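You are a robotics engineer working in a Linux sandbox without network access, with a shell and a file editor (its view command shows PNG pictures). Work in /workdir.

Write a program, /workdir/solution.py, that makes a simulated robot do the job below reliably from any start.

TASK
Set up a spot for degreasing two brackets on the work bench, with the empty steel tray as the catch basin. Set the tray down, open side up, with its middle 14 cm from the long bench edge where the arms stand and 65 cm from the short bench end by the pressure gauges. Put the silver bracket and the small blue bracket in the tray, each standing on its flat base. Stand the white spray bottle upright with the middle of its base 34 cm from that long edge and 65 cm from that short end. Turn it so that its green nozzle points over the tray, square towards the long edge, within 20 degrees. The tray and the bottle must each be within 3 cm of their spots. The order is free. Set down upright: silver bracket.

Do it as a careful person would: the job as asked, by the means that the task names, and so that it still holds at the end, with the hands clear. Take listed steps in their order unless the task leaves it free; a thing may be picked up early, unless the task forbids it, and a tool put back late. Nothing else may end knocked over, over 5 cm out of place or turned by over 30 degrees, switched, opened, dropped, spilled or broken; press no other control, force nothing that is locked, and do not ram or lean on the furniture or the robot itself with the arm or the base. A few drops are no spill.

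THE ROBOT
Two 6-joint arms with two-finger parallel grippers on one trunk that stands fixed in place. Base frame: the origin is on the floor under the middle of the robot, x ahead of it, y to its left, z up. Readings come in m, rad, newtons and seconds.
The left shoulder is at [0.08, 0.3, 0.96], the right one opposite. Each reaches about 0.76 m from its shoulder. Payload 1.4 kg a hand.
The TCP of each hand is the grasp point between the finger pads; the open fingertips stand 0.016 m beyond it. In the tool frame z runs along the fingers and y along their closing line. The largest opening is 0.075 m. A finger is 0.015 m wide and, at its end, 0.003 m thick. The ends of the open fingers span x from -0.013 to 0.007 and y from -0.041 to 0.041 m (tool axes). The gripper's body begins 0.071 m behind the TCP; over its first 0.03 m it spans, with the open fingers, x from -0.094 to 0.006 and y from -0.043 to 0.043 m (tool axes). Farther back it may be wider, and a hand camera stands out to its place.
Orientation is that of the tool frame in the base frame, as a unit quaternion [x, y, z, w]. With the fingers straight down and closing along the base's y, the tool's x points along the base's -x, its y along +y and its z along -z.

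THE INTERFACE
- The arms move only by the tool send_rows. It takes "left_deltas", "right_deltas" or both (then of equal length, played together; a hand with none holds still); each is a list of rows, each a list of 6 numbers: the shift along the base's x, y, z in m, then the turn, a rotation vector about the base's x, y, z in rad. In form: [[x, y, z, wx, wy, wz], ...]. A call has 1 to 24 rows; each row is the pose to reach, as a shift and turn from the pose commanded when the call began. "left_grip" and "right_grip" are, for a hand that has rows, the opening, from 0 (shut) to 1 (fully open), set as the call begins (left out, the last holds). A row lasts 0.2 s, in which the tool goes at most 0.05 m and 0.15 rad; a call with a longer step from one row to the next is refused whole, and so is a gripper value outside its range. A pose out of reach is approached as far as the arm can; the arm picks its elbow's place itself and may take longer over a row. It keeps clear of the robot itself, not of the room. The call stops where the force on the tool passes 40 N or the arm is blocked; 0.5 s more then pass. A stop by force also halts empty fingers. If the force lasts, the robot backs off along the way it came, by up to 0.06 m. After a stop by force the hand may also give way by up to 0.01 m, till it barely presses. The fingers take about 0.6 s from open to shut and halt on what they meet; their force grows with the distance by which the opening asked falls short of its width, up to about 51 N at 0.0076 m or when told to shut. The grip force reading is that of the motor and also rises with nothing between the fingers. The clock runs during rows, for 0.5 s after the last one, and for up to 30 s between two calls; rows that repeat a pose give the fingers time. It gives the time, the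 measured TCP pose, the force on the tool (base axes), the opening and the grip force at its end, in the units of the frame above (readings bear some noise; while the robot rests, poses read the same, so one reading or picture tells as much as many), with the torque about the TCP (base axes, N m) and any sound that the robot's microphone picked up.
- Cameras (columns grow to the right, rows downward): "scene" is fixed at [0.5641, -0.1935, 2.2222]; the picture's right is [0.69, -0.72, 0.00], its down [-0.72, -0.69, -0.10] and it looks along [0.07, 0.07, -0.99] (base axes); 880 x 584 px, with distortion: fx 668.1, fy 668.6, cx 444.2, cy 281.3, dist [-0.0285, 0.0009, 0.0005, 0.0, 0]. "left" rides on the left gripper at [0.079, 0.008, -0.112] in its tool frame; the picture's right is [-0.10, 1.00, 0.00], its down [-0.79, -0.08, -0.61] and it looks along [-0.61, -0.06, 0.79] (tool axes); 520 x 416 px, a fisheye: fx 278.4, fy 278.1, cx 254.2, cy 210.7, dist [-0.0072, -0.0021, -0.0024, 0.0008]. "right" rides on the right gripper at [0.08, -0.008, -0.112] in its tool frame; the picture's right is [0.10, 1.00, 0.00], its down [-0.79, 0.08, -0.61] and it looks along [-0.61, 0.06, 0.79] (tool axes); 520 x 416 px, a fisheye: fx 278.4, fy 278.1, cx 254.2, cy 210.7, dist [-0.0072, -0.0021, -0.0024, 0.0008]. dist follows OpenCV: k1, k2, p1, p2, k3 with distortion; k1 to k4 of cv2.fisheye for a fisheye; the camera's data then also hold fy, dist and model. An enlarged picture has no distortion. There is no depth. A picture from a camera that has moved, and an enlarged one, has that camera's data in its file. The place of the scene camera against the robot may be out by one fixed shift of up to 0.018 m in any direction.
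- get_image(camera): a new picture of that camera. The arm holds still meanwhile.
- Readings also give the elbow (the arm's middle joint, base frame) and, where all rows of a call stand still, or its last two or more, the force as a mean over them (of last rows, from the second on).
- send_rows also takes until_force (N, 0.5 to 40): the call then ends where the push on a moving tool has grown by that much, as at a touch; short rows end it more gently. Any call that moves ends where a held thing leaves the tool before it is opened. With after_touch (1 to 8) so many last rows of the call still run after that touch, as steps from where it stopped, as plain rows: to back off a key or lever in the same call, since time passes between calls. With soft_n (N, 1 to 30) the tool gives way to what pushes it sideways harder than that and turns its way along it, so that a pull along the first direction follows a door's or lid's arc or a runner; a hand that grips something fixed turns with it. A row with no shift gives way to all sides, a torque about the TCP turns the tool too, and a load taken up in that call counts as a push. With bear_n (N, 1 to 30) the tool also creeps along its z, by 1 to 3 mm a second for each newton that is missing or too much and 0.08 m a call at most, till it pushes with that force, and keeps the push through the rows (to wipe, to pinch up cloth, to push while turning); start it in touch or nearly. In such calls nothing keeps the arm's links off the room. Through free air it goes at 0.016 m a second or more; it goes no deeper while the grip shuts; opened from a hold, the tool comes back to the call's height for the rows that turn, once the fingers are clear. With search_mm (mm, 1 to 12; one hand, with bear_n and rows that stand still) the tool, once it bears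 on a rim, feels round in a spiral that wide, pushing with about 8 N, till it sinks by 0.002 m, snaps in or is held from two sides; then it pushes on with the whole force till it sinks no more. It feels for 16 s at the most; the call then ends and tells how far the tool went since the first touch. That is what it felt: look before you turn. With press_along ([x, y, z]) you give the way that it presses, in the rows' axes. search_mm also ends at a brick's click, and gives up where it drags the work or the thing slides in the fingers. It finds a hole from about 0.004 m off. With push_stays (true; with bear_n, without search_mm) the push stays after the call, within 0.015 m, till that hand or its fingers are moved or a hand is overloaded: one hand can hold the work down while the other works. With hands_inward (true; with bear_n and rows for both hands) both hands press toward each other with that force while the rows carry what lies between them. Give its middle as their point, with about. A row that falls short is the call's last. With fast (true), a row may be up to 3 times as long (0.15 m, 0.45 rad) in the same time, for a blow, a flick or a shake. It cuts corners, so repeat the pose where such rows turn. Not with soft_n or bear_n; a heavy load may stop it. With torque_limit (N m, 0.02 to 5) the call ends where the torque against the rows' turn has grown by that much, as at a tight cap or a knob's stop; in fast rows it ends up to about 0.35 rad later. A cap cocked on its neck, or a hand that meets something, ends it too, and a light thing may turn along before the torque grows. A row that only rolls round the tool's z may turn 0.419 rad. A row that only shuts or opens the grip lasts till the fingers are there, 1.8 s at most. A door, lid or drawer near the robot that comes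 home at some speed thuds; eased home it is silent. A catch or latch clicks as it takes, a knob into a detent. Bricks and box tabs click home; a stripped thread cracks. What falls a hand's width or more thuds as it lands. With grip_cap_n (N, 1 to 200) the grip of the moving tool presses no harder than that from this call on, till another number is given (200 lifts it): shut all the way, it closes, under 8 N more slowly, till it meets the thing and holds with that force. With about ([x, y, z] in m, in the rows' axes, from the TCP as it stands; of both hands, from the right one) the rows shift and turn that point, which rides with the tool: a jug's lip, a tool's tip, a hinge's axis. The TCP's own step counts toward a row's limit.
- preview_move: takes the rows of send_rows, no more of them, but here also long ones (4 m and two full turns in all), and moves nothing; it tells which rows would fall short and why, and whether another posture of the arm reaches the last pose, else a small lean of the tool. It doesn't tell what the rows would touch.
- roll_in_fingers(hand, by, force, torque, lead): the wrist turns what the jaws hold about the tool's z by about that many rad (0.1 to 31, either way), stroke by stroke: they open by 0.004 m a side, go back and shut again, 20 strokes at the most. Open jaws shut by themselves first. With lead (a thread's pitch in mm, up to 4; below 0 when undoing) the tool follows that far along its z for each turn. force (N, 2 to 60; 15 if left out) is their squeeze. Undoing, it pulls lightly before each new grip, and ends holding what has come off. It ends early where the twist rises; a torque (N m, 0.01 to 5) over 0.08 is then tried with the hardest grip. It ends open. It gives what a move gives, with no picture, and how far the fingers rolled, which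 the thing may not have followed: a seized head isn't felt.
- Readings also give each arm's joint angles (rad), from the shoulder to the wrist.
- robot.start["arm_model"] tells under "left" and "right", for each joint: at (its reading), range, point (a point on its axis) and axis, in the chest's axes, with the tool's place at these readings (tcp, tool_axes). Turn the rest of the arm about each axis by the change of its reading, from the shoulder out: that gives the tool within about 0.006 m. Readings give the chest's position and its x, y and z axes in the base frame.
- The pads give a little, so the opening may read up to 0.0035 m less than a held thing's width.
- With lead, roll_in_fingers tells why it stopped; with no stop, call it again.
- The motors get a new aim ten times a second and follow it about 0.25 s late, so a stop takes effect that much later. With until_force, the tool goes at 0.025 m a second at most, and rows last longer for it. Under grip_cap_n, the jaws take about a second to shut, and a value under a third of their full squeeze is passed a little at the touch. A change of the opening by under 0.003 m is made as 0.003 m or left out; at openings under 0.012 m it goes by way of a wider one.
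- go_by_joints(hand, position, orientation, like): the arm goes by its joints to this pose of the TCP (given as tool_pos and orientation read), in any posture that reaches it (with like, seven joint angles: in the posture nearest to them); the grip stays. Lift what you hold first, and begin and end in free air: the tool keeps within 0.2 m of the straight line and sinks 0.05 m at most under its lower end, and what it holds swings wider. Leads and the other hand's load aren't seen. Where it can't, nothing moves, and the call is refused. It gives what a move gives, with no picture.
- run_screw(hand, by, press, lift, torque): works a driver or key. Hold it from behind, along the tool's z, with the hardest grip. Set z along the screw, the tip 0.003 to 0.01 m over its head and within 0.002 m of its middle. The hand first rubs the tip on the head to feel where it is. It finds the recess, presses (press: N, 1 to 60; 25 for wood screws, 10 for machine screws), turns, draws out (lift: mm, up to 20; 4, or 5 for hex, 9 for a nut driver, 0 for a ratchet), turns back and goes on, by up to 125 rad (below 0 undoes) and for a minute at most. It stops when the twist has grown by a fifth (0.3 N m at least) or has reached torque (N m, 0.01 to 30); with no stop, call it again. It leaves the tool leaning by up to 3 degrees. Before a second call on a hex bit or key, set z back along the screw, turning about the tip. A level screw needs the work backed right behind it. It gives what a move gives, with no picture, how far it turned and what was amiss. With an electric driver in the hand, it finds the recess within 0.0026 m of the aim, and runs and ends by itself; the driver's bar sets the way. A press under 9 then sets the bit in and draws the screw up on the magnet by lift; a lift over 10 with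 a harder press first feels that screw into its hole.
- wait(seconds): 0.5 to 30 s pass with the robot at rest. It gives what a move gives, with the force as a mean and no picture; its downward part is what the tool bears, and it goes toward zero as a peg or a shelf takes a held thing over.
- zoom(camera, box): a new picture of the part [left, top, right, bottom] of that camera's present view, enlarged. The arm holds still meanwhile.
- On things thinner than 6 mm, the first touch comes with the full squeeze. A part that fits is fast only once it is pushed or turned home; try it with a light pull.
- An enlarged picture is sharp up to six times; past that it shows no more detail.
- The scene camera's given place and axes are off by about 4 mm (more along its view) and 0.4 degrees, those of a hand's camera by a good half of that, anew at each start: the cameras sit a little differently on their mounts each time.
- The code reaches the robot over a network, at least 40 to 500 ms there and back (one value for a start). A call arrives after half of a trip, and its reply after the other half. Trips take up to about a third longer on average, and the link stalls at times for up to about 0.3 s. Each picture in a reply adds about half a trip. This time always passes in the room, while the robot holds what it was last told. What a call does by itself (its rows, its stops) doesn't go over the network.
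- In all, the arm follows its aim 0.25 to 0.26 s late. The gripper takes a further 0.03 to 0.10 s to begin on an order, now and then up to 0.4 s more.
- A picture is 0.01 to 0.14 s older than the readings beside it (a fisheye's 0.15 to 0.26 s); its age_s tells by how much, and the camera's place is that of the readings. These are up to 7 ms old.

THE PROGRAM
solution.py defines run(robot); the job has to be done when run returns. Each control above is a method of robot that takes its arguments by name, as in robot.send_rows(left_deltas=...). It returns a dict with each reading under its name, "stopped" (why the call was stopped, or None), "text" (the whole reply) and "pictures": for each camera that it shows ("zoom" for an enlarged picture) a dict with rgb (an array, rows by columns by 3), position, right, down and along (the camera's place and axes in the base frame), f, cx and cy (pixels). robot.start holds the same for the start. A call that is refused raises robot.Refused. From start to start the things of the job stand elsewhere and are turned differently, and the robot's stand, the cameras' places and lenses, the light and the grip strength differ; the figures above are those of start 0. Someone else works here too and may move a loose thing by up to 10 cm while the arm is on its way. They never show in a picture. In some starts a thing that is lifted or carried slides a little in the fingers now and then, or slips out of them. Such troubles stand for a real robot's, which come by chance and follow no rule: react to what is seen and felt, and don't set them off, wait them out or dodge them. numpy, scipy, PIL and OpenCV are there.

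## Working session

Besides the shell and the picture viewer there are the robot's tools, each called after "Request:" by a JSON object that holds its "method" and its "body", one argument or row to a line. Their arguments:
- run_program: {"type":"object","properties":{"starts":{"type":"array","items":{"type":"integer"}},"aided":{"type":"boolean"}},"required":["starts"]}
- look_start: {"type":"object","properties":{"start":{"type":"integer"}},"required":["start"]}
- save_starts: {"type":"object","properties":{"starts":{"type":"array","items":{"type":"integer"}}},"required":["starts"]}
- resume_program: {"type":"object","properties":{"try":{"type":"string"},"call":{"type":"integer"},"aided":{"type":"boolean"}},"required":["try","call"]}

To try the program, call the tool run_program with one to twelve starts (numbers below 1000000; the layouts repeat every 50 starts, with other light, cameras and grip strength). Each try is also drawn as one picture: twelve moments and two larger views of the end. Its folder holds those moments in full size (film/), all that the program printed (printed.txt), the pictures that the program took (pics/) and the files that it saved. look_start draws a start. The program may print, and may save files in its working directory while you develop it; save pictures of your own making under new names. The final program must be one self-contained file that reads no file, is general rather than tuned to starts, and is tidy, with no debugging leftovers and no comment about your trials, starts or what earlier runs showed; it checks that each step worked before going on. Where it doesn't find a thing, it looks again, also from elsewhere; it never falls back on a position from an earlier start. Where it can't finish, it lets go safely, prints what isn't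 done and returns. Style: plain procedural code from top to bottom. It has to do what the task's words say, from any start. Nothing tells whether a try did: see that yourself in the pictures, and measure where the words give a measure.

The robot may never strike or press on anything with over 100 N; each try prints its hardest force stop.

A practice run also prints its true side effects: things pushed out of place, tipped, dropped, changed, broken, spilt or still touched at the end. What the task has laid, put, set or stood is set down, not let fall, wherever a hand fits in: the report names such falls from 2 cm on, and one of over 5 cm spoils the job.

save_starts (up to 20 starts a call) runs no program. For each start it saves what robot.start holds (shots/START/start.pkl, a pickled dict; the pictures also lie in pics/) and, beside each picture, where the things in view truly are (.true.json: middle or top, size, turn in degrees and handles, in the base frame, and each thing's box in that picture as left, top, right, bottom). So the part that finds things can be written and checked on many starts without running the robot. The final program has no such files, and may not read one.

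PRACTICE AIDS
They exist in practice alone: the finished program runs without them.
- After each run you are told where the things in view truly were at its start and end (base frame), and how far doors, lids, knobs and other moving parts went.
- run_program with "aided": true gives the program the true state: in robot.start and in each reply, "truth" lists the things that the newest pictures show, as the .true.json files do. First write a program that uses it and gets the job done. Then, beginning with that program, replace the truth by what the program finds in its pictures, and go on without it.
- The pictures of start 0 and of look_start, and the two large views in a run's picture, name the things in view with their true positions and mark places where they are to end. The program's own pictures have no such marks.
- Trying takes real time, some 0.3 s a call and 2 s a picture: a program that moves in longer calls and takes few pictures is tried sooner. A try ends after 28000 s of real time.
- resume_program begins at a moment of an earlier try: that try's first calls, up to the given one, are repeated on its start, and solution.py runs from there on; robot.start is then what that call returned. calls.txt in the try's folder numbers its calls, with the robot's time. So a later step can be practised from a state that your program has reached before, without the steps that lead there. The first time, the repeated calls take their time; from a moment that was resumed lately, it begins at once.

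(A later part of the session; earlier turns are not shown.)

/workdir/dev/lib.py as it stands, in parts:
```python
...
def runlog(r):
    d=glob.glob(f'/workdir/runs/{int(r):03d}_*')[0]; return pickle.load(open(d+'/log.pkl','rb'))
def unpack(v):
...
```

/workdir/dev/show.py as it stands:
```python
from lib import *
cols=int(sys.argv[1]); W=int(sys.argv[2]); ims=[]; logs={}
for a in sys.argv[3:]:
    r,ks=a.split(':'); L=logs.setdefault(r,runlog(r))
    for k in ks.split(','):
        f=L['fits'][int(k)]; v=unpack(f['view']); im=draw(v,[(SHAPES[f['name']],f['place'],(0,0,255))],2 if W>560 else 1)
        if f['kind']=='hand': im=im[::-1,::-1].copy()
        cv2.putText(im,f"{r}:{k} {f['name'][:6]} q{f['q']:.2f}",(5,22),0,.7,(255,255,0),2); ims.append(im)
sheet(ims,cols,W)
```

Request:
{"method": "run_program", "body": {
  "starts": [0,1,5,20],
  "aided": true
}}

```text
start 0: the program ran to its end; ended at 247 s after 158 calls; force stops 0; side effects: none; picture: runs/007_start0/film.png
truly, at the start (base frame, m): steel parts tray middle [0.709, 0.271, 0.911], turned -90.0 degrees; work bench front top [0.51, 0.02, 0.9], turned -90.0 degrees; plain bracket middle [0.506, 0.311, 0.919], turned 83.0 degrees; parts tray top [0.709, 0.271, 0.903], turned -90.0 degrees; small blue bracket middle [0.41, 0.221, 0.919], turned -102.0 degrees; spray bottle middle [0.479, 0.105, 1.035], turned 50.0 degrees; work bench top [0.9, -0.33, 0.9], turned -90.0 degrees; spray bottle trigger middle [0.456, 0.077, 1.125], turned to -0.0 degrees (shut 0.0, open 20.0); hose offcut middle [0.625, 0.58, 0.905], turned -90.0 degrees
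truly, at the end (base frame, m): steel parts tray middle [0.709, 0.271, 0.911], turned -90.0 degrees; work bench front top [0.51, 0.02, 0.9], turned -90.0 degrees; plain bracket middle [0.506, 0.311, 0.919], turned 83.0 degrees; parts tray top [0.709, 0.271, 0.903], turned -90.0 degrees; small blue bracket middle [0.41, 0.221, 0.919], turned -102.0 degrees; spray bottle middle [0.479, 0.105, 1.035], turned 50.0 degrees; work bench top [0.9, -0.33, 0.9], turned -90.0 degrees; spray bottle trigger middle [0.456, 0.077, 1.125], turned to -0.0 degrees (shut 0.0, open 20.0)
truly, parts that move: spray bottle trigger turns from 0 (shut) to 20 (open) degrees: -0 at the start, -0 to -0 on the way, -0 at the end; air vent button slides from 0 (shut) to 3 (open) mm: -0 at the start, -0 to -0 on the way, -0 at the end; air start button slides from 0 (shut) to 3 (open) mm: -0 at the start, -0 to -0 on the way, -0 at the end; lift platen slides from 0 (shut) to 100 (open) mm: 100 at the start, 100 to 100 on the way, 100 at the end
[0. 0.] err [-26   3   0] -1deg 0.6s
PLAN #136 spray bottle right FIN c2.3 pitch100 g0.0 to [ 0.692 -0.141] 180 h16 0.0s
   pick_up #136
      #137 t215.0 r n9 d[204.002 166.805 -19.844] -> [ 450.6 -252.4 1088.2] F[1.1, -0.8, 2.7] w0.0746 gf0.0   
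      #138 t217.5 r n9 d[-77.209 266.744 -13.906] -> [ 376.5   15.7 1076.4] F[-0.1, -0.5, 2.6] w0.0746 gf0.1   
    fit57 #139 hand spray  q0.37 at [0.455 0.101 0.912] d[ -1 -11  12] tilt[-2.3 -1.9] err [-26  -7  12] 2deg 0.4s
   let_go #139
      #141 t221.0 r n9 d[  76.105 -266.63     6.596] -> [ 451.8 -250.3 1072.6] F[-0.3, 0.5, -2.4] w0.0746 gf0.1   
      #142 t223.5 r n9 d[-204.245 -164.691   27.4  ] -> [ 248.4 -414.4 1103.1] F[0.4, 0.8, -2.1] w0.0746 gf0.0   
The spray bottle wasn't set down as planned: the hand camera doesn't see it.
   survey #142
    fit58 #144 zoom spray  q0.59 at [0.455 0.112 0.9  ] d[0 0 0] tilt[0. 0.] err [-26   4   0] -0deg 0.5s
    fit59 #145 zoom steel  q0.78 at [0.683 0.273 0.9  ] d[0 0 0] tilt[0. 0.] err [-26   2   0] -0deg 0.5s
    fit60 #146 zoom blue b q0.85 at [0.384 0.225 0.9  ] d[0 0 0] tilt[0. 0.] err [-26   4   0] -1deg 0.8s
    fit61 #147 zoom silver q0.75 at [0.48  0.314 0.9  ] d[0 0 0] tilt[0. 0.] err [-26   3   0] -1deg 0.9s
PLAN #147 spray bottle right FIN c2.4 pitch94 g0.0 to [ 0.692 -0.141] 180 h16 0.1s
   pick_up #147
      #148 t232.7 r n9 d[190.774 180.722 -12.037] -> [ 436.3 -237.6 1097.6] F[-1.3, -1.2, -0.5] w0.0746 gf0.0   
      #149 t235.4 r n9 d[-63.935 250.825 -10.32 ] -> [ 373.5   16.2 1087.1] F[-1.1, -0.5, 3.1] w0.0746 gf0.1   
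    fit62 #150 hand spray  q0.34 at [0.457 0.095 0.908] d[  1 -16   8] tilt[-1.4 -0.2] err [-24 -12   8] 4deg 0.4s
   let_go #150
      #152 t238.9 r n9 d[  61.725 -267.927    3.134] -> [ 434.8 -250.2 1083.1] F[-1.0, 1.6, -4.1] w0.0746 gf0.1   
      #153 t241.4 r n9 d[-187.245 -164.791   16.9  ] -> [ 248.6 -418.4 1101.7] F[1.1, 1.4, -3.2] w0.0746 gf0.0   
The spray bottle wasn't set down as planned: the hand camera doesn't see it.
   survey #153
    fit63 #155 zoom spray  q0.60 at [0.455 0.112 0.9  ] d[0 0 0] tilt[0. 0.] err [-26   4   0] -0deg 0.6s
    fit64 #156 zoom steel  q0.79 at [0.683 0.273 0.9  ] d[0 0 0] tilt[0. 0.] err [-26   2   0] -0deg 0.6s
    fit65 #157 zoom blue b q0.85 at [0.384 0.225 0.9  ] d[0 0 0] tilt[0. 0.] err [-26   4   0] -1deg 0.8s
    fit66 #158 zoom silver q0.75 at [0.48  0.314 0.9  ] d[0 0 0] tilt[0. 0.] err [-26   3   0] -1deg 0.8s
Not done: spray bottle, steel tray, silver bracket, blue bracket.

start 1: the program ran to its end; ended at 217 s after 139 calls; force stops 0; side effects: none; picture: runs/007_start1/film.png
truly, at the start (base frame, m): steel parts tray middle [0.622, 0.336, 0.911], turned -90.0 degrees; work bench front top [0.46, -0.03, 0.9], turned -90.0 degrees; plain bracket middle [0.508, 0.306, 0.919], turned 17.0 degrees; parts tray top [0.622, 0.336, 0.903], turned -90.0 degrees; small blue bracket middle [0.544, 0.141, 0.919], turned 108.0 degrees; spray bottle middle [0.514, -0.004, 1.035], turned 50.0 degrees; work bench top [0.85, -0.38, 0.9], turned -90.0 degrees; hose offcut middle [0.582, 0.53, 0.905], turned -90.0 degrees; spray bottle trigger middle [0.491, -0.032, 1.125], turned to -0.0 degrees (shut 0.0, open 20.0)
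truly, at the end (base frame, m): steel parts tray middle [0.622, 0.336, 0.911], turned -90.0 degrees; work bench front top [0.46, -0.03, 0.9], turned -90.0 degrees; plain bracket middle [0.508, 0.306, 0.919], turned 17.0 degrees; parts tray top [0.622, 0.336, 0.903], turned -90.0 degrees; small blue bracket middle [0.544, 0.141, 0.919], turned 108.0 degrees; spray bottle middle [0.514, -0.004, 1.035], turned 50.0 degrees; work bench top [0.85, -0.38, 0.9], turned -90.0 degrees; hose offcut middle [0.582, 0.53, 0.905], turned -90.0 degrees
truly, parts that move: spray bottle trigger turns from 0 (shut) to 20 (open) degrees: -0 at the start, -0 to -0 on the way, -0 at the end; air vent button slides from 0 (shut) to 3 (open) mm: -0 at the start, -0 to -0 on the way, -0 at the end; air start button slides from 0 (shut) to 3 (open) mm: -0 at the start, -0 to -0 on the way, -0 at the end; lift platen slides from 0 (shut) to 100 (open) mm: 100 at the start, 100 to 100 on the way, 100 at the end
 [-19 -11   0] -0deg 0.6s
PLAN #117 spray bottle right FIN c2.4 pitch94 g0.0 to [ 0.656 -0.2  ] -179 h16 0.0s
   pick_up #117
      #118 t186.2 r n9 d[184.494 125.961  -8.382] -> [ 431.2 -293.  1099.3] F[-0.6, -1.2, 2.2] w0.0749 gf0.1   
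      #119 t188.7 r n9 d[-12.01  179.891 -12.02 ] -> [ 420.2 -112.4 1086.9] F[0.1, -0.8, 2.5] w0.0749 gf0.1   
    fit55 #120 hand spray  q0.36 at [ 0.533 -0.008  0.906] d[33  5  6] tilt[-0.1 -1. ] err [17 -6  6] 1deg 0.6s
   let_go #120
      #122 t192.3 r n9 d[   0.978 -201.555    6.079] -> [ 421.6 -311.8 1086. ] F[-0.8, -0.3, -5.2] w0.0749 gf0.1   
      #123 t194.8 r n8 d[-174.045 -103.191   14.   ] -> [ 248.  -416.1 1102.2] F[-1.8, 0.5, -4.8] w0.0749 gf0.1   
The spray bottle wasn't set down as planned: the hand camera doesn't see it.
   survey #123
    fit56 #125 zoom spray  q0.65 at [ 0.5   -0.013  0.9  ] d[0 0 0] tilt[ 0. -0.] err [-16 -11   0] 1deg 0.5s
    fit57 #126 zoom steel  q0.74 at [0.602 0.326 0.9  ] d[0 0 0] tilt[-0. -0.] err [-20 -10   0] 1deg 0.5s
    fit58 #127 zoom blue b q0.85 at [0.526 0.131 0.9  ] d[0 0 0] tilt[-0.  0.] err [-18 -10   0] 0deg 0.7s
    fit59 #128 zoom silver q0.78 at [0.489 0.295 0.9  ] d[0 0 0] tilt[-0. -0.] err [-19 -11   0] -0deg 0.6s
PLAN #128 spray bottle right FIN c2.5 pitch106 g0.1 to [ 0.656 -0.2  ] -179 h16 0.0s
   pick_up #128
      #129 t203.0 r n9 d[222.646 106.865 -23.189] -> [ 469.1 -313.2 1086.6] F[1.2, -1.9, 2.9] w0.0749 gf0.0   
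      #130 t205.5 r n9 d[-47.191 203.703 -25.055] -> [ 423.8 -107.7 1058.5] F[-1.2, -1.0, 1.3] w0.0749 gf0.0   
    fit60 #131 hand spray  q0.40 at [0.546 0.02  0.907] d[46 33  7] tilt[ 1.4 -3.8] err [30 22  7] 1deg 0.5s
   let_go #131
      #133 t209.0 r n9 d[  48.385 -200.237   17.821] -> [ 468.7 -302.1 1067.2] F[0.6, -0.3, -0.5] w0.0749 gf0.0   
      #134 t211.5 r n9 d[-221.145 -112.891   32.8  ] -> [ 250.3 -419.4 1103.3] F[-0.4, -0.2, -3.0] w0.0749 gf0.0   
The spray bottle wasn't set down as planned: the hand camera doesn't see it.
   survey #134
    fit61 #136 zoom spray  q0.64 at [ 0.5   -0.013  0.9  ] d[0 0 0] tilt[ 0. -0.] err [-16 -11   0] 1deg 0.6s
    fit62 #137 zoom steel  q0.74 at [0.602 0.326 0.9  ] d[0 0 0] tilt[-0. -0.] err [-20 -10   0] 1deg 0.7s
    fit63 #138 zoom blue b q0.85 at [0.526 0.131 0.9  ] d[0 0 0] tilt[-0.  0.] err [-18 -10   0] 0deg 0.8s
    fit64 #139 zoom silver q0.78 at [0.489 0.295 0.9  ] d[0 0 0] tilt[ 0. -0.] err [-19 -11   0] -0deg 0.7s
Not done: spray bottle, steel tray, silver bracket, blue bracket.

start 5: the program ran to its end; ended at 382 s after 272 calls; force stops 0; side effects: none; picture: runs/007_start5/film.png
truly, at the start (base frame, m): steel parts tray middle [0.705, 0.261, 0.911], turned -90.0 degrees; work bench front top [0.61, -0.08, 0.9], turned -90.0 degrees; plain bracket middle [0.535, 0.126, 0.919], turned -38.0 degrees; parts tray top [0.705, 0.261, 0.903], turned -90.0 degrees; small blue bracket middle [0.731, 0.116, 0.919], turned 11.0 degrees; spray bottle middle [0.548, 0.014, 1.035], turned 50.0 degrees; work bench top [1.0, -0.43, 0.9], turned -90.0 degrees; hose offcut middle [0.7, 0.48, 0.905], turned -90.0 degrees
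truly, at the end (base frame, m): steel parts tray middle [0.628, -0.247, 0.911], turned -89.0 degrees; work bench front top [0.61, -0.08, 0.9], turned -90.0 degrees; plain bracket middle [0.639, -0.276, 0.923], turned 0.0 degrees; parts tray top [0.628, -0.247, 0.903], turned -89.0 degrees; small blue bracket middle [0.728, 0.104, 0.919], turned 25.0 degrees; spray bottle middle [0.822, -0.258, 1.035], turned -2.0 degrees; work bench top [1.0, -0.43, 0.9], turned -90.0 degrees
truly, parts that move: spray bottle trigger turns from 0 (shut) to 20 (open) degrees: -0 at the start, -0 to -0 on the way, -0 at the end; air start button slides from 0 (shut) to 3 (open) mm: -0 at the start, -0 to -0 on the way, -0 at the end; air vent button slides from 0 (shut) to 3 (open) mm: -0 at the start, -0 to -0 on the way, -0 at the end; lift platen slides from 0 (shut) to 100 (open) mm: 100 at the start, 100 to 100 on the way, 100 at the end; pusher slides from 0 (shut) to 112 (open) mm: 0 at the start, 0 to 0 on the way, 0 at the end; clamp jaw slides from 0 (shut) to 58 (open) mm: 0 at the start, 0 to 0 on the way, 0 at the end; line gauge needle turns from 0 (shut) to 270 (open) degrees: -0 at the start, -0 to -0 on the way, -0 at the end
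1 pitch52 g2.6 to [ 0.5  -0.06] 30 h16 0.3s
   pick_up #260
        TRUE #261 spacer block [0.87, 0.35, 0.912] yaw-102.0 tilt0 foot0.9 moved [-20. -65.   0.] -20.0
        TRUE #261 spacer block [0.89, 0.415, 0.912] yaw-82.0 tilt0 foot0.9 moved [20. 65.  0.] 20.0
      #261 t369.2 l n15 d[ 372.173 -306.069 -126.424] -> [612.8 114.6 978.1] F[-4.0, 1.6, -0.1] w0.0677 gf0.1   
        TRUE #262 spacer block [0.87, 0.35, 0.912] yaw-102.0 tilt0 foot0.9 moved [-20. -65.   0.] -20.0
        TRUE #262 spacer block [0.89, 0.415, 0.912] yaw-82.0 tilt0 foot0.9 moved [20. 65.  0.] 20.0
    fit71 #262 hand blue b q0.63 at [0.698 0.108 0.89 ] d[  7  -1 -10] tilt[0.8 3.1] err [-30   4 -10] -3deg 0.4s
        TRUE #263 spacer block [0.87, 0.35, 0.912] yaw-102.0 tilt0 foot0.9 moved [-20. -65.   0.] -20.0
        TRUE #263 spacer block [0.89, 0.415, 0.912] yaw-82.0 tilt0 foot0.9 moved [20. 65.  0.] 20.0
      #263 t371.3 l n5 d[ 46.538  -1.518 -35.936] -> [658.7 109.6 944.6] F[-6.6, 2.1, -2.1] w0.0677 gf0.0   
        TRUE #264 spacer block [0.87, 0.35, 0.912] yaw-102.0 tilt0 foot0.9 moved [-20. -65.   0.] -20.0
        TRUE #264 spacer block [0.89, 0.415, 0.912] yaw-82.0 tilt0 foot0.9 moved [20. 65.  0.] 20.0
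    fit72 #264 hand blue b q0.68 at [0.732 0.11  0.882] d[34  2 -8] tilt[3.  3.8] err [  4   6 -18] 0deg 0.2s
   let_go #264
        TRUE #265 spacer block [0.87, 0.35, 0.912] yaw-102.0 tilt0 foot0.9 moved [-20. -65.   0.] -20.0
        TRUE #265 spacer block [0.89, 0.415, 0.912] yaw-82.0 tilt0 foot0.9 moved [20. 65.  0.] 20.0
        TRUE #266 spacer block [0.87, 0.35, 0.912] yaw-102.0 tilt0 foot0.9 moved [-20. -65.   0.] -20.0
        TRUE #266 spacer block [0.89, 0.415, 0.912] yaw-82.0 tilt0 foot0.9 moved [20. 65.  0.] 20.0
      #266 t373.6 l n6 d[-47.11    3.766  58.966] -> [615.7 113.1 994.2] F[6.7, -1.7, 1.8] w0.0677 gf0.1   
      #267 t377.1 l n15 d[-368.145  301.891  105.8  ] -> [ 249.9  421.  1107. ] F[3.0, -2.4, 1.3] w0.0677 gf0.1   
The blue bracket wasn't set down as planned: it has moved.
   survey #267
    fit73 #269 zoom spray  q0.71 at [ 0.792 -0.252  0.9  ] d[0 0 0] tilt[0. 0.] err [-33   6   0] -1deg 0.6s
    fit74 #270 zoom steel  q0.86 at [ 0.596 -0.241  0.9  ] d[0 0 0] tilt[0. 0.] err [-32   6   0] -1deg 0.5s
    fit75 #271 zoom blue b q0.81 at [0.698 0.108 0.9  ] d[0 0 0] tilt[ 0. -0.] err [-30   4   0] -1deg 0.9s
    fit76 #272 zoom silver q0.72 at [ 0.608 -0.27   0.904] d[0 0 0] tilt[0. 0.] err [-31   6   0] 0deg 0.5s
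Not done: blue bracket.

start 20: the program ran to its end; ended at 333 s after 215 calls; force stops 0; side effects: none; picture: runs/007_start20/film.png
truly, at the start (base frame, m): steel parts tray middle [0.619, 0.156, 0.911], turned -90.0 degrees; work bench front top [0.46, -0.13, 0.9], turned -90.0 degrees; plain bracket middle [0.451, 0.241, 0.919], turned 110.0 degrees; parts tray top [0.619, 0.156, 0.903], turned -90.0 degrees; small blue bracket middle [0.58, -0.021, 0.919], turned 7.0 degrees; spray bottle middle [0.405, -0.122, 1.035], turned 50.0 degrees; work bench top [0.85, -0.48, 0.9], turned -90.0 degrees; hose offcut middle [0.593, 0.43, 0.905], turned -90.0 degrees; spray bottle trigger middle [0.382, -0.15, 1.125], turned to -0.0 degrees (shut 0.0, open 20.0)
truly, at the end (base frame, m): steel parts tray middle [0.625, 0.111, 0.911], turned -88.0 degrees; work bench front top [0.46, -0.13, 0.9], turned -90.0 degrees; plain bracket middle [0.451, 0.241, 0.919], turned 110.0 degrees; parts tray top [0.625, 0.111, 0.903], turned -88.0 degrees; small blue bracket middle [0.52, -0.469, 0.919], turned 3.0 degrees; spray bottle middle [0.667, -0.3, 1.035], turned -2.0 degrees; work bench top [0.85, -0.48, 0.9], turned -90.0 degrees; spray bottle trigger middle [0.63, -0.299, 1.125], turned to -0.0 degrees (shut 0.0, open 20.0); hose offcut middle [0.593, 0.43, 0.905], turned -90.0 degrees
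truly, parts that move: spray bottle trigger turns from 0 (shut) to 20 (open) degrees: -0 at the start, -0 to -0 on the way, -0 at the end; air vent button slides from 0 (shut) to 3 (open) mm: -0 at the start, -0 to -0 on the way, -0 at the end; air start button slides from 0 (shut) to 3 (open) mm: -0 at the start, -0 to -0 on the way, -0 at the end; lift platen slides from 0 (shut) to 100 (open) mm: 100 at the start, 100 to 100 on the way, 100 at the end; line gauge needle turns from 0 (shut) to 270 (open) degrees: -0 at the start, -0 to -0 on the way, -0 at the end; supply gauge needle turns from 0 (shut) to 270 (open) degrees: -0 at the start, -0 to -0 on the way, -0 at the end; pusher slides from 0 (shut) to 112 (open) mm: 0 at the start, 0 to 0 on the way, 0 at the end
0.9 moved [-20. -65.   0.] -20.0
        TRUE #203 spacer block [0.783, 0.365, 0.912] yaw-82.0 tilt0 foot0.9 moved [20. 65.  0.] 20.0
      #203 t316.7 r n9 d[  48.319  278.018 -101.78 ] -> [568.   22.2 978.7] F[0.7, 0.8, 0.1] w0.0355 gf0.0   
        TRUE #204 spacer block [0.763, 0.3, 0.912] yaw-102.0 tilt0 foot0.9 moved [-20. -65.   0.] -20.0
        TRUE #204 spacer block [0.783, 0.365, 0.912] yaw-82.0 tilt0 foot0.9 moved [20. 65.  0.] 20.0
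    fit69 #204 hand steel  q0.65 at [0.676 0.123 0.908] d[ 5 -2  8] tilt[-5.4 -4.3] err [51 12  8] -1deg 0.5s
        TRUE #205 spacer block [0.763, 0.3, 0.912] yaw-102.0 tilt0 foot0.9 moved [-20. -65.   0.] -20.0
        TRUE #205 spacer block [0.783, 0.365, 0.912] yaw-82.0 tilt0 foot0.9 moved [20. 65.  0.] 20.0
      #205 t319.2 r n5 d[ 34.404  -0.242 -37.184] -> [601.3  26.7 942.4] F[-11.1, -7.1, -1.6] w0.0355 gf0.0   
        TRUE #206 spacer block [0.763, 0.3, 0.912] yaw-102.0 tilt0 foot0.9 moved [-20. -65.   0.] -20.0
        TRUE #206 spacer block [0.783, 0.365, 0.912] yaw-82.0 tilt0 foot0.9 moved [20. 65.  0.] 20.0
    fit70 #206 hand steel  q0.27 at [0.73  0.13  0.894] d[ 54   6 -15] tilt[-5.   2.8] err [105  19  -6] -28deg 0.3s
   let_go #206
        TRUE #207 spacer block [0.763, 0.3, 0.912] yaw-102.0 tilt0 foot0.9 moved [-20. -65.   0.] -20.0
        TRUE #207 spacer block [0.783, 0.365, 0.912] yaw-82.0 tilt0 foot0.9 moved [20. 65.  0.] 20.0
        TRUE #208 spacer block [0.763, 0.3, 0.912] yaw-102.0 tilt0 foot0.9 moved [-20. -65.   0.] -20.0
        TRUE #208 spacer block [0.783, 0.365, 0.912] yaw-82.0 tilt0 foot0.9 moved [20. 65.  0.] 20.0
      #208 t321.9 r n5 d[-49.013  -2.926  46.783] -> [557.   24.2 977.3] F[5.3, 3.5, -0.7] w0.0355 gf0.1   
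      #209 t324.6 r n10 d[ -55.906 -307.344  105.188] -> [ 503.  -280.2 1089. ] F[0.3, 1.1, 0.0] w0.0355 gf0.1   
      #210 t327.1 r n9 d[-255.445 -134.791   11.   ] -> [ 246.3 -420.3 1102.5] F[2.7, 0.9, 2.3] w0.0355 gf0.1   
The steel tray wasn't set down as planned: it has moved.
   survey #210
    fit71 #212 zoom spray  q0.66 at [ 0.719 -0.287  0.9  ] d[0 0 0] tilt[0. 0.] err [49 13  0] 0deg 0.7s
    fit72 #213 zoom steel  q0.84 at [0.676 0.123 0.9  ] d[0 0 0] tilt[-0. -0.] err [51 12  0] 0deg 0.6s
    fit73 #214 zoom blue b q0.88 at [ 0.57  -0.455  0.9  ] d[0 0 0] tilt[0. 0.] err [50 14  0] 0deg 0.6s
    fit74 #215 zoom silver q0.80 at [0.502 0.253 0.9  ] d[0 0 0] tilt[ 0. -0.] err [51 12  0] -0deg 0.5s
Not done: steel tray, silver bracket, blue bracket.
```

```bash
cd /workdir/dev; sed -i "s|d=glob.glob(f'/workdir/runs/{int(r):03d}_\*')\[0\]|a,_,b=str(r).partition('.'); d=glob.glob(f'/workdir/runs/{int(a):03d}_start{b or chr(42)}')[0]|" lib.py; for s in 5 20; do echo == $s; grep -v "spacer\|zoom\|survey" ../runs/007_start$s/printed.txt | grep -v "^      #" | cut -c1-150| head -64; done
```

```text
== 5
PLAN #8 spray bottle right FIN c0.6 pitch106 g0.1 to [ 0.799 -0.25 ] 180 h16 0.0s
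   pick_up #8
    fit4 #11 hand spray  q0.55 at [0.545 0.02  0.899] d[14  4 -1] tilt[0.3 0.2] err [-5  4 -1] 1deg 0.5s
    fit5 #13 hand spray  q0.56 at [0.546 0.016 0.9  ] d[ 1 -4  0] tilt[0.4 0.2] err [-4  0  0] 1deg 0.2s
    fit6 #15 hand spray  q0.59 at [0.548 0.015 0.9  ] d[ 2 -1  0] tilt[ 0.  -0.6] err [-2 -1  0] 1deg 0.2s
   carry #19
        TRUE #20 spray bottle [0.55, 0.015, 1.035] yaw50.0 tilt1 foot0.9 moved [2. 1. 0.] 0.0
        TRUE #25 spray bottle [0.608, -0.04, 1.035] yaw39.0 tilt1 foot0.9 moved [ 57. -56.   0.] -10.0
        TRUE #26 spray bottle [0.691, -0.121, 1.035] yaw24.0 tilt2 foot0.9 moved [ 83. -81.   0.] -15.0
        TRUE #27 spray bottle [0.761, -0.195, 1.036] yaw10.0 tilt2 foot0.899 moved [ 70. -74.   1.] -14.0
        TRUE #28 spray bottle [0.821, -0.252, 1.036] yaw-2.0 tilt2 foot0.899 moved [ 60. -57.   0.] -12.0
   let_go #28
        TRUE #30 spray bottle [0.822, -0.258, 1.035] yaw-2.0 tilt0 foot0.9 moved [ 1. -6. -1.] 0.0
The spray bottle wasn't set down as planned: stopped in row 5 (right hand): the arm was blocked; the commanded pose is now the measured one.
PLAN #38 silver bracket right rel c11.9 pitch57 g4.0 to [ 0.572 -0.43 ] 150 h16 3.3s
   pick_up #38
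    fit11 #41 hand silver q0.64 at [0.536 0.131 0.896] d[ 4  8 -4] tilt[ 0.8 -2.6] err [ 1  5 -4] -2deg 0.4s
    fit12 #43 hand silver q0.58 at [0.538 0.125 0.897] d[ 2 -6  1] tilt[ 0.7 -3.1] err [ 3 -1 -3] -1deg 0.2s
        TRUE #48 plain bracket [0.545, 0.128, 0.919] yaw4.0 tilt0 foot0.9 moved [10.  2.  0.] 42.0
   carry #48
        TRUE #49 plain bracket [0.543, 0.125, 0.926] yaw4.0 tilt1 foot0.906 moved [-2. -3.  7.] 0.0
        TRUE #50 plain bracket [0.545, 0.129, 0.935] yaw4.0 tilt0 foot0.916 moved [2. 4. 9.] 0.0
        TRUE #51 plain bracket [0.553, 0.011, 0.92] yaw5.0 tilt1 foot0.9 moved [   8. -118.  -15.] 1.0
        TRUE #52 plain bracket [0.565, -0.107, 0.938] yaw6.0 tilt2 foot0.918 moved [  12. -118.   18.] 1.0
        TRUE #53 plain bracket [0.575, -0.226, 0.932] yaw8.0 tilt2 foot0.912 moved [  10. -119.   -6.] 2.0
        TRUE #54 plain bracket [0.58, -0.323, 0.942] yaw10.0 tilt1 foot0.923 moved [  5. -97.  10.] 2.0
        TRUE #55 plain bracket [0.591, -0.421, 0.932] yaw11.0 tilt2 foot0.912 moved [ 11. -98. -10.] 1.0
   lower #56
        TRUE #59 plain bracket [0.592, -0.422, 0.922] yaw11.0 tilt2 foot0.901 moved [ 0. -1. -8.] 0.0
        TRUE #60 plain bracket [0.593, -0.422, 0.92] yaw11.0 tilt1 foot0.9 moved [ 1.  0. -2.] 0.0
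        TRUE #61 plain bracket [0.597, -0.423, 0.919] yaw12.0 tilt0 foot0.9 moved [ 4. -1. -1.] 1.0
        TRUE #62 plain bracket [0.6, -0.423, 0.92] yaw12.0 tilt1 foot0.9 moved [3. 0. 1.] 0.0
        TRUE #63 plain bracket [0.603, -0.424, 0.92] yaw12.0 tilt2 foot0.9 moved [ 3. -1.  0.] 0.0
   let_go #63
        TRUE #66 plain bracket [0.602, -0.424, 0.919] yaw12.0 tilt0 foot0.9 moved [-1.  0. -1.] 0.0
PLAN #73 steel tray left rel c10.2 pitch50 g2.3 to [ 0.595 -0.107] 90 h16 0.7s
   pick_up #73
    fit17 #75 hand steel  q0.65 at [0.702 0.258 0.892] d[-6 -1 -8] tilt[2.6 3.7] err [-3 -3 -8] 4deg 0.4s
    fit18 #77 hand steel  q0.66 at [0.709 0.262 0.891] d[6 4 0] tilt[2.2 4.4] err [ 4  1 -9] 2deg 0.2s
   carry #82
        TRUE #83 steel parts tray [0.698, 0.261, 0.914] yaw-92.0 tilt3 foot0.9 moved [-7.  0.  3.] -2.0
        TRUE #85 steel parts tray [0.699, 0.261, 0.915] yaw-93.0 tilt2 foot0.901 moved [2. 1. 1.] 0.0
        TRUE #86 steel parts tray [0.703, 0.262, 0.917] yaw-93.0 tilt1 foot0.903 moved [4. 1. 2.] 0.0
        TRUE #87 steel parts tray [0.705, 0.262, 0.918] yaw-93.0 tilt1 foot0.906 moved [2. 0. 1.] 0.0
        TRUE #88 steel parts tray [0.594, 0.239, 0.931] yaw-93.0 tilt0 foot0.919 moved [-111.  -23.   13.] 0.0
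        TRUE #89 steel parts tray [0.588, 0.118, 0.933] yaw-93.0 tilt1 foot0.92 moved [  -6. -121.    2.] 0.0
        TRUE #90 steel parts tray [0.593, -0.008, 0.93] yaw-93.0 tilt0 foot0.918 moved [   5. -126.   -3.] 0.0
        TRUE #91 steel parts tray [0.593, -0.105, 0.928] yaw-93.0 tilt1 foot0.915 moved [  0. -97.  -2.] 0.0
        TRUE #92 steel parts tray [0.593, -0.108, 0.928] yaw-93.0 tilt1 foot0.915 moved [ 0. -3.  0.] 0.0
   lower #92
        TRUE #94 steel parts tray [0.591, -0.108, 0.922] yaw-93.0 tilt1 foot0.909 moved [-2.  0. -6.] 0.0
        TRUE #95 steel parts tray [0.589, -0.107, 0.914] yaw-93.0 tilt1 foot0.902 moved [-2.  1. -8.] 0.0
        TRUE #96 steel parts tray [0.591, -0.108, 0.913] yaw-93.0 tilt1 foot0.9 moved [ 2. -1. -1.] 0.0
        TRUE #97 steel parts tray [0.594, -0.111, 0.915] yaw-93.0 tilt2 foot0.9 moved [ 3. -3.  2.] 0.0
        TRUE #98 steel parts tray [0.597, -0.112, 0.917] yaw-93.0 tilt3 foot0.9 moved [ 3. -1.  2.] 0.0
        TRUE #99 steel parts tray [0.6, -0.115, 0.92] yaw-93.0 tilt5 foot0.9 moved [ 3. -3.  3.] 0.0
   let_go #99
        TRUE #102 steel parts tray [0.602, -0.115, 0.911] yaw-93.0 tilt0 foot0.9 moved [ 1.  0. -9.] 0.0
PLAN #110 steel tray right FIN c2.1 pitch35 g1.6 to [ 0.622 -0.244] 90 h16 0.2s
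   pick_up #110
    fit23 #112 hand steel  q0.69 at [ 0.596 -0.114  0.904] d[-8 -2  4] tilt[ 0.4 -3. ] err [-6  1  4] 1deg 0.3s
    fit24 #114 hand steel  q0.65 at [ 0.599 -0.118  0.905] d[ 3 -4  1] tilt[ 0.1 -3.2] err [-3 -3  5] 1deg 0.2s
        TRUE #117 steel parts tray [0.6, -0.115, 0.911] yaw-92.0 tilt0 foot0.9 moved [-2.  0.  0.] 1.0
   carry #117
== 20
PLAN #8 spray bottle right FIN c0.5 pitch94 g0.0 to [ 0.675 -0.297] 180 h16 0.0s
   pick_up #8
    fit4 #11 hand spray  q0.52 at [ 0.408 -0.106  0.911] d[-4 15 11] tilt[-1.8 -1.2] err [ 1 13 11] 2deg 0.4s
    fit5 #13 hand spray  q0.54 at [ 0.404 -0.111  0.913] d[-4 -5  1] tilt[-0.6 -1. ] err [-3  9 13] 0deg 0.2s
    fit6 #15 hand spray  q0.48 at [ 0.401 -0.113  0.912] d[-3 -2  0] tilt[ 0.1 -1.1] err [-6  7 12] -1deg 0.2s
   carry #18
        TRUE #19 spray bottle [0.407, -0.122, 1.035] yaw50.0 tilt1 foot0.9 moved [1. 0. 0.] 0.0
        TRUE #20 spray bottle [0.405, -0.122, 1.036] yaw51.0 tilt2 foot0.899 moved [-2.  0.  1.] 1.0
        TRUE #21 spray bottle [0.402, -0.12, 1.036] yaw52.0 tilt3 foot0.899 moved [-3.  2.  0.] 1.0
        TRUE #23 spray bottle [0.403, -0.119, 1.039] yaw52.0 tilt2 foot0.903 moved [1. 0. 3.] 0.0
        TRUE #24 spray bottle [0.498, -0.183, 1.036] yaw34.0 tilt2 foot0.899 moved [ 95. -64.  -3.] -18.0
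   let_go #24
        TRUE #26 spray bottle [0.499, -0.189, 1.035] yaw34.0 tilt0 foot0.9 moved [ 1. -6. -1.] 0.0
The spray bottle wasn't set down as planned: stopped in row 7 (right hand): the arm was blocked; the commanded pose is now the measured one.
PLAN #34 spray bottle right FIN c0.3 pitch100 g0.0 to [ 0.664 -0.288] 180 h16 0.0s
   pick_up #34
    fit11 #36 hand spray  q0.50 at [ 0.495 -0.18   0.91 ] d[ 1 -1 10] tilt[-1.  -1.2] err [-7  7 10] 1deg 0.5s
    fit12 #38 hand spray  q0.55 at [ 0.498 -0.18   0.915] d[4 1 4] tilt[-0.9 -0.9] err [-3  8 15] -1deg 0.2s
    fit13 #40 hand spray  q0.57 at [ 0.498 -0.176  0.917] d[-1  4  3] tilt[-0.5 -1.9] err [-4 11 17] -0deg 0.2s
   carry #43
        TRUE #44 spray bottle [0.501, -0.188, 1.036] yaw34.0 tilt1 foot0.9 moved [2. 0. 1.] 0.0
        TRUE #47 spray bottle [0.499, -0.187, 1.036] yaw33.0 tilt2 foot0.899 moved [0. 0. 1.] 0.0
        TRUE #48 spray bottle [0.496, -0.183, 1.036] yaw35.0 tilt2 foot0.899 moved [-3.  4.  0.] 2.0
        TRUE #49 spray bottle [0.583, -0.238, 1.036] yaw18.0 tilt3 foot0.899 moved [ 87. -55.   0.] -17.0
        TRUE #50 spray bottle [0.668, -0.292, 1.036] yaw0.0 tilt6 foot0.899 moved [ 85. -54.   0.] -18.0
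        TRUE #51 spray bottle [0.667, -0.294, 1.036] yaw-2.0 tilt3 foot0.899 moved [-1. -2.  0.] -2.0
   let_go #51
        TRUE #53 spray bottle [0.667, -0.3, 1.035] yaw-2.0 tilt0 foot0.9 moved [ 0. -6. -1.] 0.0
The spray bottle wasn't set down as planned: stopped in row 3 (right hand): the arm was blocked; the commanded pose is now the measured one.
PLAN #61 blue bracket right rel c5.7 pitch45 g0.3 to [ 0.504 -0.464] -0 h16 2.8s
   pick_up #61
    fit18 #63 hand blue b q0.89 at [ 0.591 -0.009  0.907] d[15  1  7] tilt[-2.4 -2.5] err [11 12  7] -2deg 0.4s
    fit19 #65 hand blue b q0.87 at [ 0.59  -0.012  0.908] d[-1 -3  0] tilt[-3.1 -3.8] err [10  9  8] -2deg 0.3s
        TRUE #69 small blue bracket [0.58, -0.019, 0.919] yaw8.0 tilt0 foot0.9 moved [0. 2. 0.] 1.0
   carry #69
        TRUE #70 small blue bracket [0.577, -0.02, 0.924] yaw10.0 tilt1 foot0.904 moved [-3. -1.  5.] 2.0
        TRUE #71 small blue bracket [0.579, -0.019, 0.928] yaw11.0 tilt1 foot0.908 moved [2. 1. 4.] 1.0
        TRUE #73 small blue bracket [0.581, -0.018, 0.934] yaw11.0 tilt0 foot0.915 moved [1. 1. 5.] 0.0
        TRUE #74 small blue bracket [0.562, -0.134, 0.94] yaw8.0 tilt1 foot0.921 moved [ -19. -116.    6.] -3.0
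        TRUE #75 small blue bracket [0.541, -0.251, 0.939] yaw6.0 tilt2 foot0.919 moved [ -21. -117.   -1.] -2.0
        TRUE #76 small blue bracket [0.525, -0.366, 0.936] yaw4.0 tilt3 foot0.916 moved [ -16. -115.   -3.] -2.0
        TRUE #77 small blue bracket [0.507, -0.46, 0.943] yaw3.0 tilt4 foot0.923 moved [-18. -94.   7.] -1.0
        TRUE #78 small blue bracket [0.507, -0.462, 0.936] yaw3.0 tilt4 foot0.916 moved [ 0. -2. -7.] 0.0
   lower #78
        TRUE #80 small blue bracket [0.511, -0.464, 0.936] yaw3.0 tilt4 foot0.916 moved [ 4. -2.  0.] 0.0
        TRUE #81 small blue bracket [0.51, -0.464, 0.928] yaw3.0 tilt4 foot0.908 moved [-1.  0. -8.] 0.0
        TRUE #82 small blue bracket [0.51, -0.464, 0.921] yaw3.0 tilt4 foot0.901 moved [ 0.  0. -7.] 0.0
        TRUE #83 small blue bracket [0.513, -0.465, 0.921] yaw3.0 tilt3 foot0.9 moved [ 3. -1.  0.] 0.0
        TRUE #84 small blue bracket [0.517, -0.467, 0.921] yaw3.0 tilt4 foot0.9 moved [ 4. -2.  0.] 0.0
        TRUE #85 small blue bracket [0.52, -0.469, 0.922] yaw3.0 tilt4 foot0.9 moved [ 3. -2.  1.] 0.0
   let_go #85
        TRUE #88 small blue bracket [0.52, -0.469, 0.919] yaw3.0 tilt0 foot0.9 moved [ 0.  0. -3.] 0.0
PLAN #95 steel tray right FIN c7.2 pitch57 g3.0 to [ 0.482 -0.286] 90 h16 0.1s
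   pick_up #95
    fit24 #98 hand steel  q0.64 at [0.65  0.169 0.907] d[21  5  7] tilt[ 4.5 -4.9] err [31 13  7] -1deg 0.4s
   let_go #98
The steel tray wasn't set down as planned: it isn't where the scene camera saw it.
PLAN #107 steel tray right FIN c7.7 pitch57 g2.8 to [ 0.482 -0.286] 90 h16 0.1s
   pick_up #107
    fit29 #110 hand steel  q0.64 at [0.644 0.164 0.907] d[15  0  7] tilt[ 5.  -5.2] err [25  8  7] 0deg 0.3s
    fit30 #112 hand steel  q0.57 at [0.655 0.16  0.904] d[11 -4 -3] tilt[ 5.2 -4.9] err [36  4  4] -2deg 0.2s
   let_go #116
        TRUE #119 steel parts tray [0.624, 0.111, 0.911] yaw-88.0 tilt0 foot0.9 moved [  5. -45.   0.] 2.0
The steel tray wasn't set down as planned: the hand doesn't get there.
```

```bash
cd /workdir/dev; grep "^      #" ../runs/007_start5/printed.txt | awk '{n=substr($1,2)+0; if((n>=16&&n<=31)||(n>=48&&n<=66)||(n>=82&&n<=102))print}' | cut -c7-130; echo; grep "^      #" ../runs/007_start20/printed.txt | awk '{n=substr($1,2)+0; if((n>=17&&n<=27)||(n>=109&&n<=119))print}' | cut -c7-170; python show.py 4 440 7.0:4,9,57,62 7.1:4,55,60 7.20:4,24,29,30,70 7.5:71,72,11,12
```

```text
#16 t23.1 r n2 d[ 3.533  1.043 -0.078] -> [ 525.8  -14.8 1082.6] F[-2.5, -1.5, 0.3] w0.075 gf0.1   
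#17 t24.4 r n4 d[19.574 24.837 12.928] -> [ 544.4    9.5 1099.7] F[-4.9, -3.0, -0.3] w0.075 gf0.1   
#18 t25.4 r n2 d[ 0.974  0.537 -4.172] -> [ 546.6   10.1 1095.5] F[-3.9, -2.7, -0.1] w0.075 gf0.0   
#19 t27.2 r n4 d[0. 0. 0.] -> [ 546.8   10.6 1094.3] F[-3.8, -3.1, -0.4] w0.0322 gf53.6   
#20 t28.4 r n3 d[-0.033  0.008 16.   ] -> [ 549.4   11.  1095.9] F[-2.9, -1.9, -3.4] w0.0322 gf53.6   
#21 t29.6 r n3 d[-2.633 -0.392 14.4  ] -> [ 549.4   11.  1096.9] F[-0.4, -2.2, -6.8] w0.0322 gf53.1   
#22 t30.8 r n3 d[-2.633 -0.392 13.4  ] -> [ 549.4   10.9 1097.3] F[-0.1, -0.1, -4.5] w0.0322 gf53.3   
#23 t31.9 r n3 d[-2.633 -0.292 13.   ] -> [ 549.3   10.9 1098. ] F[1.0, -1.4, -4.7] w0.0322 gf53.6   
#24 t33.1 r n3 d[-2.533 -0.292 12.3  ] -> [ 549.2   11.1 1098.5] F[0.5, -1.2, -4.8] w0.0322 gf53.7   
#25 t34.9 r n6 d[ 65.33  -68.381  11.8  ] -> [ 608.   -48.1 1098.1] F[-6.7, -2.0, -6.8] w0.0322 gf53.4   
#26 t36.9 r n7 d[ 76.795 -79.24   12.2  ] -> [ 689.8 -126.9 1099.7] F[-5.8, -0.8, -8.9] w0.0322 gf53.9   
#27 t38.6 r n6 d[ 65.44  -70.317  10.6  ] -> [ 760.6 -200.2 1100.8] F[-11.3, -0.7, -7.6] w0.0322 gf54.0   
#28 t40.8 r n5 d[ 51.125 -52.79    9.5  ] -> [ 820.6 -256.  1097.8] F[0.0, -0.7, -1.2] w0.0322 gf53.7 stopped in row 5 (righ
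#30 t42.7 r n4 d[0. 0. 0.] -> [ 820.6 -256.2 1097.9] F[3.3, 1.4, 0.5] w0.075 gf0.1   
#31 t44.3 r n5 d[-68.89    1.192 -18.835] -> [ 753.9 -257.6 1074.3] F[8.1, 0.1, -0.8] w0.075 gf0.1   
#48 t72.8 r n4 d[0. 0. 0.] -> [535.8 124.7 918.1] F[4.3, 6.1, 3.1] w0.0278 gf54.2   
#49 t73.9 r n3 d[ 0.003 -0.009 16.   ] -> [532.4 121.6 925.4] F[-7.4, -8.8, -3.2] w0.0278 gf54.5   
#50 t74.9 r n2 d[3.403 3.091 8.7  ] -> [535.5 125.2 934.4] F[-9.8, -11.1, -3.2] w0.0278 gf54.1   
#51 t76.9 r n7 d[   8.715 -118.513   -0.3  ] -> [542.    7.6 919.7] F[5.8, 5.2, -0.4] w0.0278 gf54.4   
#52 t79.1 r n8 d[  10.667 -119.45    14.4  ] -> [ 553.5 -110.8  937.5] F[4.6, 3.2, -0.6] w0.0278 gf53.6   
#53 t81.3 r n8 d[   7.622 -119.587   -3.4  ] -> [ 562.  -230.7  932.6] F[5.6, 0.9, -0.5] w0.0278 gf54.3   
#54 t83.0 r n6 d[  6.17  -98.468   1.5  ] -> [ 566.6 -329.   943.1] F[-4.9, 2.2, -2.4] w0.0278 gf53.9   
#55 t85.0 r n7 d[  8.619 -98.948  -9.   ] -> [ 576.3 -427.8  934.5] F[-3.8, 2.6, -2.3] w0.0278 gf54.5   
#56 t86.1 r n2 d[-1.081 -0.148 -0.4  ] -> [ 576.6 -427.9  934.1] F[2.7, -0.6, 0.2] w0.0278 gf53.4   
#58 t87.4 r n3 d[ 0.  0. -8.] -> [ 576.9 -427.6  932.3] F[0.6, -0.7, 1.6] w0.0278 gf54.0   
#59 t88.6 r n3 d[ 0.   0.  -7.1] -> [ 577.  -428.1  924. ] F[-0.7, 0.6, 1.6] w0.0278 gf54.1   
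#60 t89.8 r n3 d[ 0.  0. -7.] -> [ 578.4 -428.5  921.5] F[-0.6, 0.2, 2.5] w0.0278 gf53.6   
#61 t90.9 r n3 d[ 0.  0. -7.] -> [ 581.9 -430.1  920.2] F[-0.6, 0.3, 2.6] w0.0278 gf53.3   
#62 t92.1 r n3 d[ 0.  0. -7.] -> [ 584.5 -430.3  920.2] F[-0.8, 0.1, 4.9] w0.0278 gf54.0   
#63 t93.3 r n3 d[ 0.  0. -7.] -> [ 587.  -431.2  920.1] F[-0.5, 0.5, 5.0] w0.0278 gf53.7   
#65 t94.6 r n3 d[ 0.  0. 10.] -> [ 587.3 -430.2  920.6] F[-3.3, 1.7, 0.0] w0.0278 gf53.6   
#66 t96.2 r n4 d[0. 0. 0.] -> [ 584.3 -430.   916.7] F[-3.2, 2.2, 1.2] w0.0458 gf0.4   
#82 t118.8 l n4 d[0. 0. 0.] -> [692.7 360.  910.7] F[-0.5, -0.2, 1.7] w0.0026 gf53.7   
#83 t120.0 l n3 d[ 4.532  0.623 16.   ] -> [688.6 360.8 915.2] F[-7.5, -1.7, -1.8] w0.0026 gf54.5   
#84 t121.2 l n3 d[ 8.632 -0.177 11.5  ] -> [690.  359.9 915.7] F[-15.9, -1.9, -4.3] w0.0026 gf54.0   
#85 t122.4 l n3 d[ 7.232  0.723 11.   ] -> [693.  360.3 918. ] F[-6.3, -0.1, -3.0] w0.0026 gf53.9   
#86 t123.3 l n2 d[4.232 0.323 8.7  ] -> [697.  359.4 920. ] F[10.5, 1.5, -0.7] w0.0026 gf54.1   
#87 t124.3 l n2 d[0.232 1.223 6.7  ] -> [698.4 361.5 921. ] F[-3.6, -1.0, -5.0] w0.0026 gf54.4   
#88 t126.3 l n7 d[-112.639  -29.166    5.7  ] -> [586.3 335.4 931.4] F[5.7, 0.8, -2.3] w0.0026 gf54.3   
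#89 t128.5 l n8 d[  -1.895 -122.128   -4.7  ] -> [580.6 217.  932.3] F[-5.4, 1.1, -2.7] w0.0026 gf54.1   
#90 t130.7 l n8 d[   3.518 -122.845   -5.6  ] -> [585.8  93.5 928.9] F[-5.9, 3.1, -2.7] w0.0026 gf54.1   
#91 t132.5 l n6 d[ -1.921 -98.608  -2.2  ] -> [586.5  -2.1 926.8] F[-0.5, 1.7, -2.5] w0.0026 gf54.0   
#92 t133.4 l n2 d[-2.621 -3.008 -0.1  ] -> [585.5  -4.9 926.8] F[4.6, -3.6, -0.2] w0.0026 gf54.4   
#94 t134.7 l n3 d[ 0.    0.   -8.05] -> [583.8  -4.7 920.9] F[0.7, -0.4, -0.3] w0.0026 gf54.1   
#95 t135.9 l n3 d[ 0.  0. -7.] -> [582.2  -4.5 913.5] F[0.7, -1.3, 0.3] w0.0026 gf54.6   
#96 t137.1 l n3 d[ 0.  0. -7.] -> [584.2  -4.9 911.3] F[1.1, -0.7, 1.0] w0.0026 gf54.0   
#97 t138.2 l n3 d[ 0.  0. -7.] -> [587.2  -7.4 911.7] F[2.5, -1.4, 2.2] w0.0026 gf54.5   
#98 t139.4 l n3 d[ 0.  0. -7.] -> [589.8  -9.4 912. ] F[2.9, -1.6, 3.2] w0.0026 gf53.8   
#99 t140.7 l n3 d[ 0.  0. -7.] -> [593.6 -11.7 912.4] F[3.1, -3.4, 4.1] w0.0026 gf54.0   
#101 t142.0 l n3 d[ 0.  0. 10.] -> [593.4 -11.8 912.8] F[0.5, 0.6, 0.4] w0.0026 gf54.1   
#102 t143.6 l n4 d[0. 0. 0.] -> [592.2 -12.6 912.2] F[0.0, 2.3, 0.4] w0.0296 gf0.0   

#17 t25.5 r n4 d[22.058 26.471  2.069] -> [ 397.4 -120.8 1108.4] F[-3.6, -1.5, -1.4] w0.075 gf0.1   
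#18 t27.4 r n4 d[0. 0. 0.] -> [ 398.6 -120.4 1108.2] F[-3.4, -2.5, 0.0] w0.0325 gf58.0   
#19 t28.6 r n3 d[ 0.126 -0.034 16.   ] -> [ 400.9 -120.3 1109.6] F[0.7, -0.2, -4.1] w0.0325 gf57.7   
#20 t30.0 r n3 d[-2.174 -0.134 14.6  ] -> [ 401.1 -121.8 1110.4] F[-0.3, 0.6, -2.0] w0.0325 gf57.6   
#21 t31.3 r n3 d[-2.374  1.366 13.8  ] -> [ 398.2 -119.6 1111.1] F[0.2, 0.0, -5.7] w0.0325 gf57.9   
#22 t32.6 r n3 d[ 0.526 -0.834 13.1  ] -> [ 398.  -119.1 1111.6] F[-0.5, 0.0, -5.0] w0.0325 gf58.1   
#23 t33.9 r n3 d[ 0.726 -1.334 12.6  ] -> [ 398.8 -119.1 1114.7] F[-2.0, -0.3, -8.8] w0.0325 gf58.0   
#24 t36.5 r n7 d[ 94.465 -64.777   9.5  ] -> [ 491.8 -180.1 1109.2] F[-0.7, -1.2, -0.2] w0.0325 gf57.9 stopped in row 7 (right hand): the arm was blocked; the comma
#26 t38.5 r n4 d[0. 0. 0.] -> [ 491.9 -180.3 1109.3] F[-0.2, -0.6, -0.5] w0.075 gf0.1   
#27 t40.2 r n5 d[-60.058 -38.568  -2.753] -> [ 434.7 -218.3 1113.2] F[3.6, 1.5, 1.7] w0.075 gf0.1   
#109 t167.4 r n10 d[  12.56   295.602 -104.58 ] -> [534.1  67.7 978.2] F[1.2, 1.2, 1.7] w0.0355 gf0.0   
#111 t169.6 r n5 d[ 50.421  -5.505 -28.015] -> [582.6  66.5 951. ] F[-11.4, -9.8, -1.9] w0.0355 gf0.2   
#113 t171.5 r n3 d[14.033 -6.335 -5.507] -> [596.6  62.5 951.2] F[-5.8, -5.0, -0.7] w0.0355 gf0.2   
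#114 t172.6 r n5 d[ 27.542  -1.264 -27.32 ] -> [598.3  59.9 940.8] F[-3.3, -1.0, 0.2] w0.0355 gf0.1  ['right hand out of reach, approached as far as the arm can'] 
#115 t173.7 r n4 d[ 25.842   1.336 -16.92 ] -> [601.   57.1 934.8] F[-5.6, -3.2, -1.1] w0.0355 gf0.0  ['right hand out of reach, approached as far as the arm can'] 
#116 t174.8 r n4 d[ 23.142   4.136 -10.92 ] -> [603.7  55.9 921. ] F[-1.2, -1.2, 0.3] w0.0355 gf0.0  ['right hand out of reach, approached as far as the arm can'] 
#118 t176.0 r n5 d[-42.495  -1.018  56.902] -> [602.8  55.1 920.9] F[-0.1, -1.4, -2.9] w0.0355 gf0.0  ['right hand out of reach, approached as far as the arm can'] 
#119 t178.9 r n11 d[ -53.242 -330.851  180.838] -> [ 557.1 -273.3 1108.4] F[10.2, 1.1, 7.3] w0.0355 gf0.1   
```

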